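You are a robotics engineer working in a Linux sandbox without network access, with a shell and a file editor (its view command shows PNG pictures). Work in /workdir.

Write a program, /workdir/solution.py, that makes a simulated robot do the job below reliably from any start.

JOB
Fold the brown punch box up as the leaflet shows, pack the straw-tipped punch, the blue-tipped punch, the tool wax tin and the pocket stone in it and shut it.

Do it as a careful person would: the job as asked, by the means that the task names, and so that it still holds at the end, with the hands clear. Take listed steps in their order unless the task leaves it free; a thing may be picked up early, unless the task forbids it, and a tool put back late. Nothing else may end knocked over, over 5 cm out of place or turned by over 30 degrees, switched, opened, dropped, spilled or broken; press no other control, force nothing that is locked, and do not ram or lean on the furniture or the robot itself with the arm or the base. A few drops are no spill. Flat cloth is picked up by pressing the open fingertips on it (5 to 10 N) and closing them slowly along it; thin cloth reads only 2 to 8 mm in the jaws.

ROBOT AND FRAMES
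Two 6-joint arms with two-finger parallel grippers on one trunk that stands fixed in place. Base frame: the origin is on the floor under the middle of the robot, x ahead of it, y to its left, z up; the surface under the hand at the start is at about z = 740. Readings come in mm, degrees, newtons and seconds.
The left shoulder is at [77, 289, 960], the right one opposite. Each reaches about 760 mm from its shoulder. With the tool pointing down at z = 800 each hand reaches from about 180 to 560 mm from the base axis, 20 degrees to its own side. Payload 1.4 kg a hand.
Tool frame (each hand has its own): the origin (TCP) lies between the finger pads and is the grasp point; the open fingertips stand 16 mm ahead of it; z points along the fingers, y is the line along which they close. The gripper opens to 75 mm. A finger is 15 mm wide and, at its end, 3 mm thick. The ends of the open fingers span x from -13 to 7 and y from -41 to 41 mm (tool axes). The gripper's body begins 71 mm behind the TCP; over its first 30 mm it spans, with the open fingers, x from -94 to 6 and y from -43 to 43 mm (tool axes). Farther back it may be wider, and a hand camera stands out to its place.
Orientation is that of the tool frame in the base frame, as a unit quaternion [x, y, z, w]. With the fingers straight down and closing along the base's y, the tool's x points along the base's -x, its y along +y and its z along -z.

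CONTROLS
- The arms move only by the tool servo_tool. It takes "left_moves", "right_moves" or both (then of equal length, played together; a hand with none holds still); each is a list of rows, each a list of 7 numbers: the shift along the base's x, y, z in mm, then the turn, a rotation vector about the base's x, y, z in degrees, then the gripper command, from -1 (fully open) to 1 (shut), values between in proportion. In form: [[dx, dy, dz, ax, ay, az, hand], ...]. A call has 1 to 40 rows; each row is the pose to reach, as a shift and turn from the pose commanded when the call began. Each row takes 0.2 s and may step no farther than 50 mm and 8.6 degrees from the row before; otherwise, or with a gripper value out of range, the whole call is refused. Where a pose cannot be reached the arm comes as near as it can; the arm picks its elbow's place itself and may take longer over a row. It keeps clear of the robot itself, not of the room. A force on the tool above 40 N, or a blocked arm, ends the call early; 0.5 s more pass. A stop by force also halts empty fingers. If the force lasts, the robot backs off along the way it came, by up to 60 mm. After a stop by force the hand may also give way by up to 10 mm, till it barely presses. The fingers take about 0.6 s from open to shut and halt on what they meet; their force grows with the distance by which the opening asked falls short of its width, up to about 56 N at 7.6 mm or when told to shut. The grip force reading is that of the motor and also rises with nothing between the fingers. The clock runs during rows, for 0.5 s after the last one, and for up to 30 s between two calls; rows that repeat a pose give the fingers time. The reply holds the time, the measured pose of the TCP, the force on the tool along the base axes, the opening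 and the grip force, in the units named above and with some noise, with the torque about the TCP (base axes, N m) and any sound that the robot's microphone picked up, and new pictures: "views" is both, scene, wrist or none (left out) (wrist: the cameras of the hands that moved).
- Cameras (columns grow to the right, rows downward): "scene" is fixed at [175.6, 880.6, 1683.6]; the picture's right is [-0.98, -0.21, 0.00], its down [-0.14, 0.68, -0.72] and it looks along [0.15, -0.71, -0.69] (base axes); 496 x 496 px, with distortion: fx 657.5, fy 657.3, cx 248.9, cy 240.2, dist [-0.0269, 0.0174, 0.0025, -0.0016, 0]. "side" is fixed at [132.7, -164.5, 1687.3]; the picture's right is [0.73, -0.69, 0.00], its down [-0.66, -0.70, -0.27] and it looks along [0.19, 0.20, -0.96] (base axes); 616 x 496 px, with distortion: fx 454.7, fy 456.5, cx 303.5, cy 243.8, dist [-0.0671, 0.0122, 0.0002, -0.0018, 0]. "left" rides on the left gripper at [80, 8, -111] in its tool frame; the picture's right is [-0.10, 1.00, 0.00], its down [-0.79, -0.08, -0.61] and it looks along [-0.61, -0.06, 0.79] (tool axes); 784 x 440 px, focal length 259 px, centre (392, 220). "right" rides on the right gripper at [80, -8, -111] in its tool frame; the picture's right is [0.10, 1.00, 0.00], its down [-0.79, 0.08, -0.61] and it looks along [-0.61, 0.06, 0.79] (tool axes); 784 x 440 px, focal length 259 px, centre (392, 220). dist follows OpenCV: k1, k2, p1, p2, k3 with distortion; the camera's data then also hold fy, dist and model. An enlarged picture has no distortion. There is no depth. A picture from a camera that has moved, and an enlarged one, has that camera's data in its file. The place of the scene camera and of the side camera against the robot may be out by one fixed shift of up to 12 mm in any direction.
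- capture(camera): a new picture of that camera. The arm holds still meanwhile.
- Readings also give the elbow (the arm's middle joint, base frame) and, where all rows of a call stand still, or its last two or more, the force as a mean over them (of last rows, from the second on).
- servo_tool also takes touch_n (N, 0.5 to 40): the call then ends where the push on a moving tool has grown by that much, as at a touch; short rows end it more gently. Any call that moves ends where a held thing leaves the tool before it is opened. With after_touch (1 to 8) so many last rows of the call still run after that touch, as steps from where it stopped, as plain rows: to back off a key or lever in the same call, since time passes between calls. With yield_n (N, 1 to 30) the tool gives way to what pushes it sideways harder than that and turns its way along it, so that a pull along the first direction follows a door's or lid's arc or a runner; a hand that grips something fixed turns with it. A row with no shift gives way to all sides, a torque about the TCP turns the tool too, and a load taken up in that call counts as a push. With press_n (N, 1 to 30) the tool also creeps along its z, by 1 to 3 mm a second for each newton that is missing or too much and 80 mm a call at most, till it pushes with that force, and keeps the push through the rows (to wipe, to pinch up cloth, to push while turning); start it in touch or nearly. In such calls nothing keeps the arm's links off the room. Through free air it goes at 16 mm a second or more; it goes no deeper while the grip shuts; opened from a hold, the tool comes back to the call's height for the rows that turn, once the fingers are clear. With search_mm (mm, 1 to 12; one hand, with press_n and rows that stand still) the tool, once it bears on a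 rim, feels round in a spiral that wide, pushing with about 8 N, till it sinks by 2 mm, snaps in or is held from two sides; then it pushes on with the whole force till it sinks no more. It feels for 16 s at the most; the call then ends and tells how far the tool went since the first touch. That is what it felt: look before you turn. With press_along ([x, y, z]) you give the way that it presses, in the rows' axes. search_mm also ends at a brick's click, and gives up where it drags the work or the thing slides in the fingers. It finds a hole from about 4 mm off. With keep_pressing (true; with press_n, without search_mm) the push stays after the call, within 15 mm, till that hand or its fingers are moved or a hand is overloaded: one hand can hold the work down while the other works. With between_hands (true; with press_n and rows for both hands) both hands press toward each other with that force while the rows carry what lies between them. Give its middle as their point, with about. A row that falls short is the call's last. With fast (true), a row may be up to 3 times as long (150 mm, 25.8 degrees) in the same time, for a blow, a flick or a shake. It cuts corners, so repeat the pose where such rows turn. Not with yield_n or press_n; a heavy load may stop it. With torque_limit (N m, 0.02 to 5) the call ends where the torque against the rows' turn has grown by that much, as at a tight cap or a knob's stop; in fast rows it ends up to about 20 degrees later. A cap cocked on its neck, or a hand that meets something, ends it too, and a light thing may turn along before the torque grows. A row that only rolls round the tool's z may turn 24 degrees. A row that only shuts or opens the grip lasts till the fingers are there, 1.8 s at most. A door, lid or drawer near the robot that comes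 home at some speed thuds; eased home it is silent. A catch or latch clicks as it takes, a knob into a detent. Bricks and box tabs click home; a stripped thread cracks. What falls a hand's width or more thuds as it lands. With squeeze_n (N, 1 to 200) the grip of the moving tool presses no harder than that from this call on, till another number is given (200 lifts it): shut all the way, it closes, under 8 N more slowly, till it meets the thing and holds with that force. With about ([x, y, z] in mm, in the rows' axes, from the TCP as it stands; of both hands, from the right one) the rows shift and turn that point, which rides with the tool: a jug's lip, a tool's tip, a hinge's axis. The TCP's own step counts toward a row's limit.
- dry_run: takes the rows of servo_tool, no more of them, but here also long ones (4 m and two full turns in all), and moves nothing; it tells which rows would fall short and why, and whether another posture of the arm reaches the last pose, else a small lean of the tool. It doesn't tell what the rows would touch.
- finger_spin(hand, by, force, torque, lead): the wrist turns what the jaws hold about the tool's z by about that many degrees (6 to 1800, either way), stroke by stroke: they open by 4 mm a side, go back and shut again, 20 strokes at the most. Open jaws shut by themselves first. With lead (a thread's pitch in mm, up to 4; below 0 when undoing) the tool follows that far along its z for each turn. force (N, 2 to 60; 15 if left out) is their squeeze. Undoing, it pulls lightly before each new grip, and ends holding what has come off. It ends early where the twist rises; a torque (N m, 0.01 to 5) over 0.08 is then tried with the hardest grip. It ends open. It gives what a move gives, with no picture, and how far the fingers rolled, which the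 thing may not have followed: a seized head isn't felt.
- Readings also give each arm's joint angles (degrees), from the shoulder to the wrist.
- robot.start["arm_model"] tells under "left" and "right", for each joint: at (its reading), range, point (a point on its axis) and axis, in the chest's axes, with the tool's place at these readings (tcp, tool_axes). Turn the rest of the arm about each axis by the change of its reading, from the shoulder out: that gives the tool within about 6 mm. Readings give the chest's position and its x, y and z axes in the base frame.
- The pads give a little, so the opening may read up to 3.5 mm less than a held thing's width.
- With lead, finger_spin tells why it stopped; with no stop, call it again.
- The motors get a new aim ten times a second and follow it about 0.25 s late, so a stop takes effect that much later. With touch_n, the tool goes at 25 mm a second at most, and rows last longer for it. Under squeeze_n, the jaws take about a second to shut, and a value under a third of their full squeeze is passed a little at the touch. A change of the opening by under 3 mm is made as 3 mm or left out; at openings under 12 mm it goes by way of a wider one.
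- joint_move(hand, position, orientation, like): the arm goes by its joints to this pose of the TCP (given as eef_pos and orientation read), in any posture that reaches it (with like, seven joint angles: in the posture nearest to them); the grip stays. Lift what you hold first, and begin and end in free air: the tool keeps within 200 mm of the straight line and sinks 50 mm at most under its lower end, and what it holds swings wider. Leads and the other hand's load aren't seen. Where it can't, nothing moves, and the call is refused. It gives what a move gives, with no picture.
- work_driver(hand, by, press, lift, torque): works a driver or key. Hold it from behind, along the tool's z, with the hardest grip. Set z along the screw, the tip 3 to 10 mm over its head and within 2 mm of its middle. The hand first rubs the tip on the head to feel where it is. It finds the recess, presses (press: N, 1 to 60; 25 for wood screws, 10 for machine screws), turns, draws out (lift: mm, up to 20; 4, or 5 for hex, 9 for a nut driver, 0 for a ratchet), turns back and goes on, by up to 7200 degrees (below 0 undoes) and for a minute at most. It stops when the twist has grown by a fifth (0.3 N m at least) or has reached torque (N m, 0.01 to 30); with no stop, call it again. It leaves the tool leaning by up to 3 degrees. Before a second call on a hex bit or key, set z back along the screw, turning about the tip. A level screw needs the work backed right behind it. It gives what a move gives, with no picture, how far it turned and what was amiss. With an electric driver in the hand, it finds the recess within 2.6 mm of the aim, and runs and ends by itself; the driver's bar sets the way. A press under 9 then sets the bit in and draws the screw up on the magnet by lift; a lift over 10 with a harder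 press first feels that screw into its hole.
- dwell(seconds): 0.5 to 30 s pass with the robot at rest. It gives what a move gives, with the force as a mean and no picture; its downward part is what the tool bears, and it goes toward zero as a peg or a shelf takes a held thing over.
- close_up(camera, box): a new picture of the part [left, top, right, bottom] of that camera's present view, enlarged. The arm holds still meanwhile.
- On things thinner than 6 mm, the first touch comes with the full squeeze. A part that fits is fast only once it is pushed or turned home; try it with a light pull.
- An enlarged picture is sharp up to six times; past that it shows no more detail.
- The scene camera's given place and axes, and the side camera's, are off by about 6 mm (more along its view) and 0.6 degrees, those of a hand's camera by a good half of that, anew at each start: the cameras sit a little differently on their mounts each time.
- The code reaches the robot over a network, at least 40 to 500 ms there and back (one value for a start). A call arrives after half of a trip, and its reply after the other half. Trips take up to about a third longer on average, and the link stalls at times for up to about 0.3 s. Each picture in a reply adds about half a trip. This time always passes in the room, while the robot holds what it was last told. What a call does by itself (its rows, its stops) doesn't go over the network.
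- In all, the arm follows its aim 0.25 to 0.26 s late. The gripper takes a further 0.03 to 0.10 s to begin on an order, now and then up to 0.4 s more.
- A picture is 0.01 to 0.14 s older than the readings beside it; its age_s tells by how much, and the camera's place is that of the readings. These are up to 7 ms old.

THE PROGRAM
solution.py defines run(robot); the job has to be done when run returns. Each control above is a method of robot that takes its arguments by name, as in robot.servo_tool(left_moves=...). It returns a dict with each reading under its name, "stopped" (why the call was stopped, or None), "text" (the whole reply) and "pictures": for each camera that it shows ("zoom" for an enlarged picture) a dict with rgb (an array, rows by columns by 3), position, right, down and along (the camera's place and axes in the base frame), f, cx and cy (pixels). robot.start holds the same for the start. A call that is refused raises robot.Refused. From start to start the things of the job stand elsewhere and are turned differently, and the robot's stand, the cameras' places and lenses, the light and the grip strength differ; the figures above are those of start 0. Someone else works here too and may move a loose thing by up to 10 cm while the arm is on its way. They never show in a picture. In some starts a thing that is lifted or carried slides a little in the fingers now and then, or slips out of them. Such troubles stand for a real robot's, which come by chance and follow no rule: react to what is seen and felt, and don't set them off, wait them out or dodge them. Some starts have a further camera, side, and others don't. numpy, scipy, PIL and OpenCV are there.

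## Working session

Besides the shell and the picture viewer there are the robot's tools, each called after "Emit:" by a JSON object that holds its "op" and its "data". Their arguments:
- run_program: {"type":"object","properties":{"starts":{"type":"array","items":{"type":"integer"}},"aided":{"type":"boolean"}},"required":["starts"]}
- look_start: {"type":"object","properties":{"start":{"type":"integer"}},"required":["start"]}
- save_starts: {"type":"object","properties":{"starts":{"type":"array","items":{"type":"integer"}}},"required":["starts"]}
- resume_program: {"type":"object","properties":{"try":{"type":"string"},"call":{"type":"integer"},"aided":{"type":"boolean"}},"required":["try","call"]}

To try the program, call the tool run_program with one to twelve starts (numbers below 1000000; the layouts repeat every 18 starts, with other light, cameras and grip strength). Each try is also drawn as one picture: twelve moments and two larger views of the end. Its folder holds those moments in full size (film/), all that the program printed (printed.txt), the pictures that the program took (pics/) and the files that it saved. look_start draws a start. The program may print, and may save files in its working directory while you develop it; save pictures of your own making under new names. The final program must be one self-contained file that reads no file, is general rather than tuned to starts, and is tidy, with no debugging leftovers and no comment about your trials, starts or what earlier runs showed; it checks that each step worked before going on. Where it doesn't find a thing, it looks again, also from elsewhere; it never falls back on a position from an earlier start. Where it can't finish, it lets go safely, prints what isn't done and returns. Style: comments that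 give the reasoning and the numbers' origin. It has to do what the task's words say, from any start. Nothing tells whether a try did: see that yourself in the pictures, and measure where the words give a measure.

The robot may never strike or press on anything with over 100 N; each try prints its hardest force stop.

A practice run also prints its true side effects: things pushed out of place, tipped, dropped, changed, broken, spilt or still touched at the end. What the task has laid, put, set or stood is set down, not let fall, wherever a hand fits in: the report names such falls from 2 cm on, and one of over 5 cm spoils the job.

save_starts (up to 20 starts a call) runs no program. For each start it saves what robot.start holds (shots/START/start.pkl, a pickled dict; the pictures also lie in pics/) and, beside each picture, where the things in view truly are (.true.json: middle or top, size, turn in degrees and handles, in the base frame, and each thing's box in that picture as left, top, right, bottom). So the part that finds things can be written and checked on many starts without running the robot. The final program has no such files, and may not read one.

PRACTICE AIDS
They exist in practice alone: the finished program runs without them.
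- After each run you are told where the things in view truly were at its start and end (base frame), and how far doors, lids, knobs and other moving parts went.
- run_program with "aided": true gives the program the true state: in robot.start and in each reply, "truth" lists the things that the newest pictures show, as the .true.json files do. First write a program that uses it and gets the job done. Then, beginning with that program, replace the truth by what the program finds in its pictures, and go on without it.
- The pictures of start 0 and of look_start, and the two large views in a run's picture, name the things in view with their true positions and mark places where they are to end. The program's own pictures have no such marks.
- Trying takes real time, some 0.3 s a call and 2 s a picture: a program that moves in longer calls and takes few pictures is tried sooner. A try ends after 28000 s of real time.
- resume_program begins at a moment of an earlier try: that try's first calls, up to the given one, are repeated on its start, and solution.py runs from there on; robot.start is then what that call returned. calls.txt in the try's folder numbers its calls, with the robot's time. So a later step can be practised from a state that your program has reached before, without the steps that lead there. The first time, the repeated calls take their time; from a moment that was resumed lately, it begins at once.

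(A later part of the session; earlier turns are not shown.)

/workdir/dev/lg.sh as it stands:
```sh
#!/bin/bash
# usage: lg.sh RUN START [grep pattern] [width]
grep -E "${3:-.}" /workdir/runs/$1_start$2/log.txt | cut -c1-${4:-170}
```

```bash
cd /workdir; cat runs/080_start14/log.txt | cut -c1-170; grep -n "def square_sides" src/i_fold.py; grep -n "def pin" src/g_bench.py; dev/lg.sh 077 14 CAL
```

```text
    f 255 over 53 9 [-3.2  2.8  1. ] [-1.7 -0.9  0.4] o 75.0 g 0.1 [ 386.6 -169.8  879.1] 
    ~ 256 over 53 [386. -51.  90.] ls=79 lfe=82 lbe=95 rs=77 rfe=82 rbe=88
  257 pin/glance ok n257 0.97 d[-14.2  -4.7  -0.8] 
    f 258 pin 195 14 [ 1.3  0.1 17.2] [-1.5  0.  -0.3] o 75.0 g 0.1 [ 386.7 -169.9  879.2] 
    f 260 over 53 12 [ 1.1 -1.  17.8] [-0.8  0.5  0. ] o 0.0 g 38.6 [264.4 -62.1 797.6] 
    f 262 over 53 2 [ 2.   0.1 18.1] [-0.3 -0.5  0.3] o 0.0 g 37.5 [264.5 -61.8 794.8] 
    f 264 over 53 2 [ 1.  -0.3 18.7] [ 0.8  0.9 -0.4] o 0.0 g 38.0 [267.1 -60.8 797.6] 
    f 266 square_sides 168 10 [ 0.6  0.2 17.1] [-5.5 -1.8  1.9] o 0.0 g 38.7 [292.5 -64.6 797. ] 
    ~ 267 square_sides 168  ls=92
    f 268 square_sides 169 7 [ 1.1  0.2 18.8] [ 0.  -0.1 -0.9] o 0.0 g 38.3 [271.1 -61.2 848.4] 
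    f 270 over 53 12 [ 1.3 -0.8 18.3] [-7.6 -4.6  6.4] o 0.0 g 37.9 [499.7 -66.4 815.5] 
    ~ 271 over 53  rs=70
    f 272 over 53 2 [ 0.5  0.8 18. ] [ 1.1 -0.2  0.8] o 0.0 g 38.1 [502.  -71.5 772.2] 
    ~ 273 over 53  rs=17
    f 274 over 53 2 [ 1.7  0.1 18. ] [ 9.3  4.1 -2.4] o 0.0 g 37.8 [469.4 -70.4 772.3] 
    ~ 275 over 53  rs=44
    f 276 square_sides 168 8 [ 0.9  0.5 18.5] [-6.6 -1.7 -0.5] o 0.0 g 38.4 [453.8 -64.1 789.2] 
    f 278 square_sides 169 7 [ 1.   0.1 18.4] [-1.3  0.   0. ] o 0.0 g 38.1 [488.3 -66.9 844.1] 
    f 280 unpin 201 14 [ 2.4 -2.2 -1.5] [-1.8  0.  -0.1] o 0.0 g 38.0 [488.5 -66.9 844.1] 
    f 282 outlooks 68 9 [-0.3  0.5  0.7] [ 2.3  1.2 -0.1] o 75.0 g 0.0 [ 387.3 -168.8  881.6] 
    f 284 outlooks 68 2 [ 1.8 -0.8 -0.6] [ 0.3 -0.3  0.3] o 75.0 g 0.1 [ 382.2 -170.5  877.1] 
    f 286 outlooks 68 2 [ 0.1 -0.1 -0.3] [-0.6  0.8 -0.1] o 75.0 g 0.1 [ 388.9 -170.   879.4] 
  289 f/look ok n605 0.83 d[-11.5  -4.2  -0.5] ls=92-1 rs=44+22
    f 290 over 53 9 [-0.3  0.7  0.4] [-0.8  0.   0. ] o 75.0 g 0.0 [ 389.  -170.1  879.5] 
    f 292 over 53 2 [-0.2 -0.2  0.2] [ 0.3  0.3 -0.8] o 75.0 g 0.2 [ 389.  -170.1  879.5] 
  294 pin/glance ok n258 0.91 d[-12.6  -2.8  -0.5] rs=44+22
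    f 295 pin 195 14 [ 0.7  0.  18.1] [0.8 0.  0.1] o 75.0 g 0.1 [ 389.1 -170.1  879.5] 
    f 297 over 53 12 [ 0.7 -0.2 18.2] [ 0.5 -0.5  0.8] o 0.0 g 39.7 [267.5 -61.5 796.7] 
    f 299 square_sides 168 10 [-0.2 -0.7 18.1] [-6.4 -0.7  0. ] o 0.0 g 39.7 [292.4 -65.2 796.1] 
    f 301 square_sides 169 7 [-0.6  0.3 17.8] [ 0.4 -0.3 -0.5] o 0.0 g 40.2 [272.8 -60.1 848.6] 
    f 303 over 53 12 [-0.2  0.5 17.5] [-10.4  -3.4   1.1] o 0.0 g 39.6 [494.1 -65.8 792.5] 
    f 305 over 53 2 [ 0.3  0.7 18.4] [-3.3 -0.9 -1.5] o 0.0 g 39.8 [488.2 -68.9 783.6] 
    ~ 306 over 53  rs=42
    f 307 over 53 2 [ 0.7  0.5 18.4] [ 3.5  1.5 -0.7] o 0.0 g 40.2 [493.5 -67.1 785.3] 
    f 309 square_sides 168 10 [-0.3  0.9 16.9] [4.1 0.5 0.3] o 0.0 g 39.4 [440.1 -69.5 790.4] 
    ~ 310 square_sides 168  rs=44
    f 311 square_sides 169 7 [-0.2  0.2 18.6] [-9.3 -3.4 -1.3] o 0.0 g 39.3 [509.9 -58.2 833.5] 
    f 313 unpin 201 14 [ 1.3 -0.7 -1.1] [-6.  -1.3 -0.4] o 0.0 g 39.4 [513.4 -56.7 837.7] 
FINISHED
END 314 [386. -52.  90.] ls=92 lfe=82 lbe=95 rs=44 rfe=82 rbe=88 cpu 2 real 90
157:    def square_sides(self, attempt):
190:    def pin(self, hand, u, v, lean, force, pitch=0):
203:    def pinch(self, hand, place, axes, opening=36, squeeze=40):
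CAL 22 [335.  -27.1   8.1] [-13.   -3.1  -0.9] [ 1.  -0.2 -0.1 -1.   1.6  1.8] [-0.7 -0.5  0.6  4.5  0.4  2.5]
```

```bash
cd /workdir; ls; wc -l src/*; cat src/i_fold.py
```

```text
dev
pics
runs
shots
solution.py
src
start0
      0 src/__pycache__
     83 src/a_geom.py
    158 src/b_box.py
    259 src/c_view.py
    314 src/d_rig.py
     69 src/e_cal.py
    102 src/f_things.py
    235 src/g_bench.py
    265 src/h_carry.py
    334 src/i_fold.py
     90 src/j_job.py
   1909 total
from h_carry import *
# ----------------------------------------------------------------------------------------------
# Folding. A crease is elastic for 15 degrees, and past that keeps about 0.6 of its bend, so a
# panel that is to stand square by itself is bent to about 160 degrees.
# ----------------------------------------------------------------------------------------------
# Where the front's creases spring back to if the tabs have not taken.
FRONT = {"front wall": 52, "wall top": 56, "inner wall": 57}


class Folder(Carrier):
    def hold_front(self):
        self.pinch("right", lambda: self.box.spot(-60.6, 0, 20), attitude(self.box.yaw - 90), 34)

    def hold_side(self):
        axes = attitude(self.box.yaw, 90 - self.angle("right side"), self.box.crease("right side")[1])
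        self.pinch("right", lambda: self.box.point("right side", 0, -100), axes, squeeze=25)

    def move_box(self, place):
        """Slides the box to a place, by whatever it offers to hold at this stage."""
        def shift(attempt):
            if self.angle("right side") < 20:
                return self.drag()
            self.stand_by("left")
            if self.locked:
                self.hold_front()
            else:
                self.hold_side()
            self.slide("right", *[stop for stop in TRAY_ROUTE if self.box.yaw + 10 < stop[2] < place[2] - 10 and not self.locked], place)
            self.let_go("right")

        # A half raised side offers no hold, so that side is finished where the box lies.
        if not 20 <= self.angle("right side") < 70:
            self.persist("moving the box", shift, lambda: self.is_at(place), tries=10)

    def pry(self, hand, name):
        """A flat panel leaves no gap for a finger. One fingertip pushes 12 N against its cut edge
        and lifts it by friction past the elastic range, which leaves it some 6 mm off the table."""
        arm, holder, length, push, lift = self.arms[hand], self.arms[OTHER[hand]], 44.5, 12, 5.5
        crease, out = self.box.crease(name)
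        self.over(hand, at_height(crease + out * (length + 12), 30), facing(out))
        self.glance(hand)
        crease, hold = at_height(self.box.crease(name)[0], 0), holder.aim.force
        self.rig.move({hand: [Aim(crease + out * (length + 10) + UP), Aim(crease + out * (length + 10), force=-2 * UP),
                              Aim(crease + out * (length + 3)), Aim(force=-2 * UP - push * out)],
                       holder.hand: [Aim(), Aim(), Aim(), Aim(force=hold + 0.6 * push * out)]}, pace=8)
        start = arm.tip

        def aim(angle, force):
            return Aim(crease + 3 * out + length * arc(out, angle), force=force * arc(out, angle + 90) - push * arc(out, angle))

        self.expect(name, 9, 0, 30)
        self.rig.go(hand, aim(0, 0), aim(4, 0.5 * lift), aim(10, 0.9 * lift), pace=2)
        last = None
        for _ in range(14):
            reach, height = length - (start - arm.tip) @ out, arm.tip[2] - start[2] - 1
            angle = heading((reach, height))
            if angle > 26 or np.hypot(reach, height) < length - 15:
                break
            # The lift is trimmed so that the edge rises 3 degrees a step.
            lift += 0 if last is None else np.clip(0.22 * (3 - angle + last), -0.5, 0.6)
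            last = angle
            self.rig.go(hand, aim(angle + 4, lift), pace=1.5)
        self.rig.call("dwell", seconds=2)
        self.rig.move({hand: [Aim(at_height(crease + out * (length + 20), arm.tip[2] + 3), force=ZERO)],
                       holder.hand: [Aim(force=hold)]}, pace=12)

    def scoop(self, hand, name, radius, lift):
        """With the fingertip under a panel's edge, raises the panel to 38 degrees."""
        crease, out = self.box.crease(name)
        self.rig.go(hand, *[Aim(at_height(crease, 0) + radius * arc(out, angle),
                                force=share * lift * arc(out, angle + 90) - inward * arc(out, angle))
                            for angle, inward, share in ((12, 2.5, 0.7), (25, 2, 1), (38, 1, 1))], pace=max(4, radius / 10))

    def raise_side(self, side, attempt):
        """The box's left side is on the robot's left here, so the hand of that name works it."""
        name, hand, holder = side + " side", side, OTHER[side]
        arm, radius, top = self.arms[hand], 35, 159 + 3 * attempt
        self.move_box(FOR_SIDES)
        self.pin(holder, 0, -12 * OWN_SIDE[side][1], 35, 18)
        if self.angle(name) < 5:
            self.pry(hand, name)
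        crease, out = self.box.crease(name)

        def aim(angle, gap, force):
            lean = np.interp(angle, [40, 90, 150], [52, 35, 15])
            return Aim(crease + radius * arc(out, angle) + gap * arc(out, angle - 90), facing(out, lean),
                       force=force * arc(out, angle + 90))

        foot, first = at_height(crease, 2.5), max(55, self.angle(name))
        self.rig.travel({hand: Aim(foot + 66 * out + 22 * UP, facing(out, 52), 0)}, 30 if self.unsure else self.clearance)
        if self.angle(name) < 35:
            self.rig.go(hand, Aim(foot + 56 * out), Aim(foot + 36.5 * out, force=-1.5 * out), pace=6)
            self.scoop(hand, name, 36.5, 5)
            self.expect(name, 42, 0, 60)
            self.glance(hand)
            if self.angle(name) < 20:
                raise Trouble("the finger did not get under the side")
        self.expect(name, 94, 10, 115)
        # Past the upright the ears catch on the flat walls and are bent backward.
        for end in ("front", "back"):
            self.expect(f"{side} {end} ear", -39, -65, 5)
        force = 4.5
        for angle in [*np.arange(first, top, 15), *[top] * 6]:
            gap = np.interp(angle, [100, 150], [4, 1.5])
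            self.rig.go(hand, aim(angle, gap, force), pace=6)
            reached = wrap(heading(((arm.tip - crease) @ out, (arm.tip - crease)[2])) - 90) + 90 + np.degrees(gap / radius)
            if reached > top - 1.5:
                break
            force = np.clip(force + 0.3 * radius * np.radians(angle - reached), 2.7, 16)
        self.rig.call("dwell", seconds=3)
        self.rig.go(hand, *[aim(angle, 4, 0) for angle in np.arange(top - 5, 55, -12)], pace=10)
        self.rig.go(hand, Aim(at_height(crease + 50 * out, 90)))
        self.unpin(holder)

    def push_ear(self, hand, name, top, force):
        """A fingertip on the ear's outside leads it round the corner."""
        out = self.box.crease(PANELS[name][0])[1]
        along = self.box.rear * PANELS[name][2][0]
        sense = np.sign(np.cross(along, -out)[2])
        # The hand starts leaning off the box; on the far side less outward, to stay within reach.
        toward = unit(along + out * (0.62 if out[0] > 0 else 1))

        def aim(angle, gap, push=0, up=0):
            corner = self.box.spot(PANELS[name][1][0], np.sign(PANELS[name][1][1]) * 76.5)
            yaw, azimuth = self.along_panel(hand, corner, heading(along), sense * 90)
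            normal = arc(along, angle + 90, -out)
            tip = corner + 37 * arc(along, angle, -out) - gap * normal + (np.interp(angle, [30, 70], [14, 27]) + up) * UP
            yaw = np.clip(yaw + sense * angle, azimuth - 98, azimuth + 98)
            return Aim(tip, attitude(yaw, np.interp(angle, [60, 110], [22, 3]), toward), 0, push * normal)

        first = self.angle(name) - 10
        self.rig.travel({hand: aim(first, 16, up=50)}, self.clearance)
        self.glance(hand)
        self.rig.go(hand, aim(first, 16), pace=15)
        self.expect(PANELS[name][0], 88, 70, 100)
        self.expect(name, 0.58 * top, 0, 115)
        self.rig.go(hand, *[aim(angle, 4, force) for angle in np.linspace(first, top, 16)], pace=8)
        self.rig.call("dwell", seconds=2)
        self.rig.go(hand, *[aim(angle, 8) for angle in np.linspace(top, 70, 6)], aim(70, 8, up=60), pace=10)

    def fold_ears(self, end, attempt):
        """One hand folds the two ears of an end while the other holds the far end down."""
        hand, u, top, force = ("left", -80, 160, 2.0) if end == "back" else ("right", 80, 145, 1.6)
        self.move_box(FOR_FRONT)
        self.pin(OTHER[hand], u, 0, 25, 14)
        for name in self.open_ears(end):
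            self.push_ear(hand, name, top + 5 * attempt, force + 0.4 * attempt)
        self.unpin(OTHER[hand])

    def open_ears(self, end):
        """The front wall pushes its ears home as it rises; the back ones must leave room for the wings."""
        return [name for name in (f"right {end} ear", f"left {end} ear") if self.angle(name) < (83 if end == "back" else 70)]

    def sides_square(self):
        return self.squared and min(self.angle("left side"), self.angle("right side")) > 84

    def square_sides(self, attempt):
        """Folding the ears eases the sides outward, which lifts the ears into the wall top's way."""
        self.move_box(FOR_FRONT)
        self.pin("left", 8, 0, 28, 16, 14)
        for name in ("left side", "right side"):
            crease, out = self.box.crease(name)
            place = crease - 20 * self.box.rear
            # The finger's straight edge or its flat meets the card; the camera keeps off the left wrist.
            axes = attitude(0 if out[0] > 0 else -53, 15, unit(0.7 * out - self.box.rear))
            self.over("right", at_height(place + 32 * out, 30), axes)
            self.expect(name, 90, 70, 105)
            self.rig.go("right", Aim(at_height(place + 6 * out, 30)), Aim(force=-(3.3 + attempt) * out), pace=6, hold=3)
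            self.rig.go("right", Aim(at_height(place + 25 * out, 30), force=ZERO), Aim(at_height(place + 25 * out, 80)), pace=15)
        self.squared = True
        self.unpin("left")

    def get_under_front(self):
        """The left hand tips the box up by its near side, so the right finger can slip under."""
        rear, lean = self.box.rear, 52
        self.over("right", self.box.spot(-185, 0, 25), facing(-rear, lean))
        out = self.box.crease("left side")[1]
        axes = attitude(wrap(self.box.yaw, 360) - 180, 90 - self.angle("left side"), out)
        self.pinch("left", lambda: self.box.point("left side", -10, 100), axes, squeeze=40)
        grip, pivot, tilt = self.arms["left"].aim, self.box.spot(264, 0), turn(np.cross(UP, rear) * 4)
        self.rig.go("left", Aim(pivot + tilt @ (grip.tip - pivot), tilt @ grip.axes), pace=8, hold=2)
        self.rig.go("right", Aim(self.box.spot(-172, 0, 5)), Aim(self.box.spot(-146, 0, 5)), pace=8)
        self.rig.go("left", Aim(grip.tip + 3 * UP, grip.axes), pace=8)
        self.let_go("left")

    def roll_front(self):
        """One finger raises the front wall by the inner wall's outside and leads that over the top,
        while the other finger comes down behind."""
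        out = -self.box.rear

        def lead(wall, top, inner, lean, opening, force, gap=3, inward=0):
            box = self.box.bent({"front wall": wall, "wall top": top, "inner wall": inner})
            tip = box.point("inner wall", -145, 0, -gap) + arc(out, -lean) * (opening / 2 + 1.5 * (opening > 0))
            return Aim(tip, facing(out, lean), opening, force * box.inward("inner wall") - inward * out)

        if self.angle("front wall") < 20:
            self.get_under_front()
            self.expect("front wall", 5, 0, 30)
            self.pin("left", 12, 0, 32, 16, 14)
            self.scoop("right", "front wall", 82, 2.6)
        else:
            self.pin("left", 12, 0, 32, 16, 14)
            start = lead(*(self.angle(name) for name in FRONT), 48, 0, 0, gap=25)
            self.over("right", start.tip, start.axes)
        for name, angle in FRONT.items():
            self.expect(name, angle, 0, angle + 10)
        self.rig.go("right", lead(45, 6, 6, 48, 0, 2.6), lead(55, 6, 6, 42, 21, 2.6), lead(65, 6, 6, 38, 42, 2.6),
                    lead(90, 6, 6, 35, 42, 3), pace=6)
        self.rig.go("right", lead(90, 25, 12, 32, 42, 4), lead(90, 50, 12, 28, 42, 4, inward=1),
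                    lead(90, 78, 12, 22, 42, 4, gap=2, inward=2), pace=6, hold=3)

    def lock_front(self, attempt):
        """Leaflet steps 4 and 5. With a finger on each side of the rolled wall, the jaws close it."""
        self.move_box(FOR_FRONT)
        rig, out = self.rig, -self.box.rear

        def astride(u, height, lean, opening, down, inward):
            tip = self.box.spot(u, 0, height) - arc(out, -lean) * opening / 2
            return Aim(tip, facing(out, lean), opening, -down * UP - inward * out)

        if self.angle("wall top") + self.angle("inner wall") < 60:
            self.roll_front()
        else:
            # An earlier attempt has sprung half open again; the outer finger pushes it upright.
            self.pin("left", 12, 0, 32, 16, 14)
            start = astride(-105, 30, 35, 42, 0, 0)
            self.over("right", start.tip + 20 * UP, start.axes, 42)
            rig.go("right", start, astride(-87, 30, 35, 42, 0, 1), astride(-76, 34, 28, 42, 1, 4), astride(-65.5, 36, 20, 42, 3, 5), pace=5)
        for height, lean, opening, down in ((32, 12, 39, 7), (28, 4, 36, 9), (24, 0, 36, 9)):
            rig.go("right", astride(-65.5, height, lean, opening, down, 3), pace=4, hold=3)
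        rig.jaws("right", 36)
        self.held.add("right")
        rig.go("right", Aim(self.box.spot(-53.5, 0, 18), opening=24, force=-2 * UP - 2 * out),
               Aim(self.box.spot(-60.6, 0, 18), opening=0, force=-2 * UP), pace=3, hold=5)
        if not 5 < self.arms["right"].opening < 18:
            raise Trouble("the jaws did not close the doubled wall")
        self.click_tabs()
        self.unpin("left")

    def click_tabs(self):
        """The full squeeze has brought the tabs over their slots. The jaws now ease off and stroke
        down the doubled wall: the table bears the outer wall, so friction drags the inner one home."""
        rig, arm = self.rig, self.arms["right"]
        for squeeze in (12, 8, 16, 11):
            rig.jaws("right", 0, squeeze, rows=8)
            rig.go("right", Aim(force=-14 * UP), Aim(self.box.spot(-60.6, 0, 12), force=-(squeeze + 10) * UP), pace=1, hold=5)
            rig.go("right", Aim(arm.tip, force=ZERO), hold=2)
            if self.locked:
                break
            rig.jaws("right", 22)
            rig.go("right", Aim(self.box.spot(-60.6, 0, 18)), pace=5, hold=2)
            rig.jaws("right", 0, rows=6)
        self.let_go("right")

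    def raise_back(self, attempt):
        """The right hand tips the box so that the left finger can slip under the lid. The finger
        then walks in toward the back wall as both rise."""
        rig = self.rig
        self.hold_front()
        self.slide("right", FOR_BACK)
        rig.go("right", Aim(force=-12 * UP))
        rear, grip = self.box.rear, self.arms["right"].aim
        self.over("left", self.box.spot(290, 0, 35), facing(rear, 55))
        self.glance("left")

        def aim(wall, lid, u, force, gap=3.5, lean=55):
            box, name = self.box.bent({"back wall": wall, "lid": lid}), "lid" if u > 109 else "back wall"
            return Aim(box.point(name, u, 0, -gap), facing(rear, lean), 0, force * box.inward(name))

        self.expect("back wall", 42, 0, 70)
        self.expect("lid", 7, 0, 30)
        pivot, tilt = self.box.spot(-65, 0), turn(np.cross(rear, UP) * 11)
        rig.go("right", Aim(force=ZERO), Aim(pivot + tilt @ (grip.tip - pivot) + 12 * UP, tilt @ grip.axes), pace=10, hold=3)
        rig.go("left", Aim(self.box.spot(279, 0, 8)), Aim(self.box.spot(242, 0, 8)), aim(10, 2, 243, 0), pace=10)
        rig.go("right", Aim(grip.tip, grip.axes), Aim(force=-12 * UP), pace=10)
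        rig.go("left", aim(25, 6, 240, 0.8), aim(40, 12, 235, 1), aim(55, 22, 220, 1.3), aim(70, 22, 180, 2),
               aim(80, 20, 140, 3), aim(88, 16, 112, 5), aim(90, 16, 100, 7.5), pace=11, hold=4)
        rig.go("left", aim(90, 16, 100, 0, 20, 60), aim(90, 0, 105, 0, 130, 62), pace=12)
        rig.go("left", Aim(self.arms["left"].aim.tip + 30 * rear + 150 * UP, facing(rear, 30)))
        self.let_go("right")

    def fold_wing(self, side, attempt):
        """The left hand takes the wing from the lid's end and rolls it over its crease."""
        name, sign, top = side + " wing", OWN_SIDE[side][1], 168 + 3 * attempt
        self.hold_front()
        self.slide("right", FOR_WING[side])
        self.rig.go("right", Aim(force=-12 * UP))

        def aim(angle, back=0):
            # The fingers slant 18 degrees off the crease, which keeps the gripper clear of the lid.
            box = self.box.bent({name: angle})
            R = box.frame(name)[0]
            along, outward = R[:, 0], R[:, 1] * sign
            x, z = arc(-outward, 18, along), -arc(along, 18, outward)
            return Aim(box.point(name, 192, sign * 99) - back * z, np.c_[x, np.cross(z, x), z])

        first = self.angle(name)
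        self.pinch("left", lambda: aim(first).tip, aim(first).axes, 40, 200)
        self.expect(name, 86, 0, 110)
        self.rig.go("left", *map(aim, np.linspace(first, top, 19)), pace=8, hold=4)
        self.rig.go("left", *map(aim, np.linspace(top, 92, 7)), pace=8, hold=2)
        self.let_go("left", 22)
        self.let_go("right")

    def fold_flap(self, attempt):
        """The right hand takes the flap from above and turns it over toward the box."""
        self.move_box(FOR_FLAP)
        self.stand_by("left", 180)
        rear, slope = self.box.rear, self.angle("back wall") + self.angle("lid")

        def aim(angle):
            return Aim(self.box.crease("flap")[0] + 13 * arc(rear, angle), facing(rear, 90 - angle))

        self.pinch("right", lambda: self.box.point("flap", 241, 0) + 6 * rear, facing(rear, -3), 50, 30)
        self.expect("back wall", 35, 20, 60)
        self.expect("flap", 56, 0, 90)
        top = slope + 108 + 8 * attempt
        self.rig.go("right", *map(aim, np.linspace(93, top, 9)), pace=8, hold=4)
        self.rig.go("right", *map(aim, np.linspace(top, slope + 60, 5)), pace=8)
        self.let_go("right", 30)

    def fold(self):
        for side in ("right", "left"):
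            self.persist(f"raising the {side} side", partial(self.raise_side, side), lambda: self.angle(side + " side") > 85, 6)
        for end in ("back", "front"):
            self.persist(f"folding the {end} ears", partial(self.fold_ears, end), lambda: not self.open_ears(end))
        self.persist("squaring the sides", self.square_sides, self.sides_square)
        self.persist("locking the front wall", self.lock_front, lambda: self.locked)
        self.persist("raising the back wall", self.raise_back, lambda: self.angle("back wall") > 30)
        for side in HANDS:
            self.persist(f"folding the {side} wing", partial(self.fold_wing, side), lambda: self.angle(side + " wing") > 78)
        self.persist("folding the flap", self.fold_flap, lambda: self.angle("flap") > 45)

wc: src/__pycache__: Is a directory
```

```bash
cd /workdir; cat src/g_bench.py
```

```text
from f_things import *
# ----------------------------------------------------------------------------------------------
# The bench: looking, and the holds that every fold needs.
# ----------------------------------------------------------------------------------------------
# Places of the box (x, y, yaw). Each is where the hands can lean as that step needs without
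# meeting the robot's chest (x under 170) or the leaflet (x over 600).
FOR_SIDES = (330, 0, 0)
FOR_FRONT = (385, -50, 90)
TRAY_ROUTE = [FOR_SIDES, (330, -40, 20), (355, -50, 50), FOR_FRONT]
FOR_BACK = (385, -110, 90)
FOR_WING = {"left": (458, -108, 102), "right": (420, -60, 114)}
FOR_FLAP = (400, -125, 105)
FOR_PACKING = (380, -50, 30)

# Calibration poses of the left hand (x, y, z, yaw, lean), mirrored for the right. They spread
# over the work area and work every joint. The right hand goes through them in another order.
CALIBRATION_POSES = [(330, 130, 110, 0, 0), (420, 20, 90, 0, 35), (340, 220, 70, 0, 50), (400, 30, 110, -70, 15),
                     (360, 230, 110, 55, 10), (330, -10, 120, -30, 10), (450, 230, 80, -20, 10),
                     (380, 130, 70, 0, 52), (300, 140, 70, -50, 25), (450, -30, 80, -40, 30), (400, 250, 130, 0, 30)]
RIGHT_ORDER = [0, 2, 1, 4, 3, 6, 5, 7, 8, 10, 9]
# From where each hand looks when the usual view does not do: shifts in x, outward and up.
OUTLOOKS = [(0, 0, 0), (70, 60, 30), (-50, 100, 60), (110, -40, 30)]


class Unfinished(Exception):
    """A step has failed for good."""


class Bench:
    def __init__(self, robot):
        self.rig = Rig(robot)
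        self.arms = self.rig.arms
        self.things = things_to_pack()
        self.box = Box(vec(400, 0))
        self.unsure = {}
        self.held = set()
        self.off_table = None
        self.squared = False

    def angle(self, name):
        return self.box.angles[name]

    @property
    def locked(self):
        """Each of the two tabs clicks as it takes."""
        return self.rig.clicks >= 2

    @property
    def clearance(self):
        return max(70, max(outline[:, 2].max() for outline in self.box.outlines()) + 35)

    def over(self, hand, tip, axes, opening=0):
        self.rig.travel({hand: Aim(tip, axes, opening)}, self.clearance)

    def watch_aim(self, hand, outlook=OUTLOOKS[0]):
        """Beside and above the box. The hand camera sees from 90 mm behind the tips to 130 ahead."""
        x, outward, up = outlook
        middle = self.box.spot(25, 0)
        tip = vec(np.clip(middle[0] + x, 330, 470), np.clip(middle[1], -70, 70), max(120, self.clearance) + up)
        return Aim(tip + OWN_SIDE[hand] * (150 + outward), attitude(), FULL_OPENING)

    def stand_by(self, hand, outward=90):
        self.rig.travel({hand: self.watch_aim(hand, (0, outward, 0))}, self.clearance)

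    def outlooks(self):
        """Pairs of hand pictures, each from a new place."""
        for outlook in OUTLOOKS:
            self.rig.travel({hand: self.watch_aim(hand, outlook) for hand in HANDS}, self.clearance)
            yield [self.rig.view(hand) for hand in HANDS]

    def measure(self, views, reach=0):
        """Updates the box from these pictures; false if they do not show it near where it was."""
        if self.locked:
            self.box = self.box.bent(LOCKED)
            self.unsure = {name: span for name, span in self.unsure.items() if name not in LOCKED}
        box = locate_box(views, self.box, self.unsure, reach)
        count, share = agreement(views, box)
        if count < 35 * len(views) or share < 0.5:
            return False
        # One picture leaves some doubt about the creases, which the next pair of them settles.
        self.box, self.unsure = box, self.unsure if len(views) == 1 else {}
        return True

    def look(self):
        for views in self.outlooks():
            if self.measure(views) or self.measure(views, 130):
                return
        raise Unfinished("the box cannot be made out")

    def glance(self, hand):
        """The last look before a touch: someone may have moved the box while the hand was on its way."""
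        before = self.box
        if not self.measure([self.rig.view(hand)]) or not self.is_at(before.place, 1.3):
            self.box = before
            raise Trouble("the box is not where it was")

    def expect(self, name, angle, low, high):
        """Notes that a crease is about to be worked: where it should come to rest, and where it might."""
        self.box = self.box.bent({name: angle})
        self.unsure[name] = (low, high)

    def persist(self, what, act, done, tries=4):
        """Does a step until a look shows it done."""
        for attempt in range(tries):
            if done():
                return
            try:
                act(attempt)
            except Trouble as trouble:
                print(f"{what}: {trouble}; trying again")
                self.free_hands()
            self.look()
        if not done():
            raise Unfinished(what)

    def free_hands(self):
        """Takes off all force, lets go and draws each hand back the way its fingers point."""
        for hand in sorted(HANDS, key=lambda h: -self.arms[h].tip[2]):
            arm = self.arms[hand]
            for _ in range(2):
                try:
                    self.rig.go(hand, Aim(*arm.pose, force=ZERO), pace=15)
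                    if hand in self.held:
                        self.rig.jaws(hand, min(FULL_OPENING, arm.opening + 20))
                        self.held.remove(hand)
                    tip, R = arm.pose
                    if tip[2] < self.clearance:
                        self.rig.go(hand, Aim(tip - 50 * R[:, 2] + 10 * UP), pace=15)
                    break
                except Trouble:
                    continue

    # ------------------------------------------------------------------------------------------
    # Calibration
    def find_blank(self):
        """The flat blank, anywhere on the table, in whichever camera shows it best."""
        pictures = self.rig.robot.start["pictures"]
        views, outlooks = [self.rig.view(name, picture) for name, picture in pictures.items()], self.outlooks()
        while views:
            found = []
            for view in views:
                box = search_box(view, Box(vec(400, 0)), NAMES, 200, 10, np.arange(0, 360, 6))
                box = search_box(view, box, NAMES, 12, 4, np.arange(-6, 7, 2))
                box = fit_box([view], box, (5, 2), (20, 8), {})[0]
                count, share = agreement([view], box)
                found.append((share * (count > 60), box))
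            share, box = max(found, key=lambda pair: pair[0])
            if share > 0.7:
                return box
            views = next(outlooks, None)
        raise Unfinished("the flat box cannot be found")

    def calibrate(self):
        for attempt in range(3):
            self.box = self.find_blank()
            shift, sightings = (at_height(self.box.centre, 0) - vec(380, 0)) / 2, []
            for numbers in zip(range(len(RIGHT_ORDER)), RIGHT_ORDER):
                goals = {}
                for hand, number in zip(HANDS, numbers):
                    (x, y, z, yaw, lean), side = CALIBRATION_POSES[number], OWN_SIDE[hand]
                    tip = np.maximum(vec(x, y * side[1], z) + shift, vec(310, -np.inf))
                    goals[hand] = [Aim(tip, attitude(yaw * side[1], lean, side), FULL_OPENING)]
                try:
                    self.rig.move(goals, hold=2)
                except Trouble:
                    continue
                for hand in HANDS:
                    sightings.append(Sighting(self.arms[hand], self.rig.view(hand)))
                    known = sum(s.good and s.arm.hand == hand for s in sightings)
                    sightings[-1].measure(self.box, 72 if known < 2 else 18)
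                self.box = fit_arms(self.arms, sightings, self.box)[0]
            for sighting in sightings:
                sighting.measure(self.box, 0)
            self.box, agreeing = fit_arms(self.arms, sightings, self.box)
            for arm in self.arms.values():
                arm.anchor()
            # A blank that was moved meanwhile leaves many pictures in disagreement.
            if all(sum(s.arm.hand == hand for s in agreeing) >= 8 - attempt for hand in HANDS):
                return [s.view for s in agreeing]
        raise Unfinished("the hands cannot be calibrated on the flat box")

    # ------------------------------------------------------------------------------------------
    # Holds
    def along_panel(self, hand, place, direction, middle=0):
        """The hand's yaw that lays the fingers' flat on an upright panel that points that way.
        Of the two that do, it is the one nearest the wrist's middle after turning by `middle`."""
        azimuth = self.arms[hand].azimuth(place)
        return azimuth + wrap(direction + middle - azimuth, 180) - middle, azimuth

    def pin(self, hand, u, v, lean, force, pitch=0):
        """Holds the card down with the shut fingertips. The wrist leans to the hand's own side,
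        and by `pitch` toward the robot, which lifts the gripper's rail over upright walls."""
        self.over(hand, self.box.spot(u, v, 62), turn(-Y * pitch) @ facing(OWN_SIDE[hand], lean))
        self.glance(hand)
        self.rig.go(hand, Aim(self.box.spot(u, v, 12)), Aim(self.box.spot(u, v, 2.5)), Aim(force=-force * UP), pace=12)

    def unpin(self, hand):
        """A loaded wrist gives; leaning on as the load comes off keeps the tips from dragging."""
        tip, R = self.arms[hand].pose
        leaned = turn(unit(np.cross(R[:, 2], UP)) * 7) @ R
        self.rig.go(hand, Aim(tip, leaned, force=-6 * UP), Aim(tip + 3 * UP, force=ZERO), Aim(tip - 85 * R[:, 2]), pace=15)

    def pinch(self, hand, place, axes, opening=36, squeeze=40):
        """Takes an upright wall between the fingers. `place` gives the point from the latest box."""
        self.over(hand, place() - 55 * axes[:, 2], axes, opening)
        self.glance(hand)
        self.rig.go(hand, Aim(place() - 40 * axes[:, 2]), Aim(place()), pace=12)
        self.held.add(hand)
        if not 0.3 < self.rig.jaws(hand, 0, squeeze) < 14:
            raise Trouble("the fingers did not close on the card")

    def let_go(self, hand, opening=28):
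        arm = self.arms[hand]
        self.rig.go(hand, Aim(force=ZERO))
        self.rig.jaws(hand, opening)
        self.held.discard(hand)
        self.rig.go(hand, Aim(arm.aim.tip - 65 * arm.aim.axes[:, 2]), pace=20)

    def slide(self, hand, *places):
        """Slides the box that the hand holds over the table through these places."""
        arm, start = self.arms[hand], self.box
        path, last = [Aim(force=ZERO)], start.place
        for place in places:
            change = np.r_[place[:2] - last[:2], wrap(place[2] - last[2])]
            for x, y, yaw in np.linspace(last, last + change, int(abs(change[2]) / 12) + 2)[1:]:
                R = turn(UP * (yaw - start.yaw))
                path.append(Aim(vec(x, y, CARD / 2) + R @ (arm.aim.tip - start.centre), R @ arm.aim.axes))
            last = last + change
        self.box = start.placed(*last)
        self.rig.go(hand, *path, pace=14, hold=2)

    def is_at(self, place, slack=1.0):
        return (abs(wrap(self.box.place - place)) < slack * vec(12, 12, 4)).all()
```

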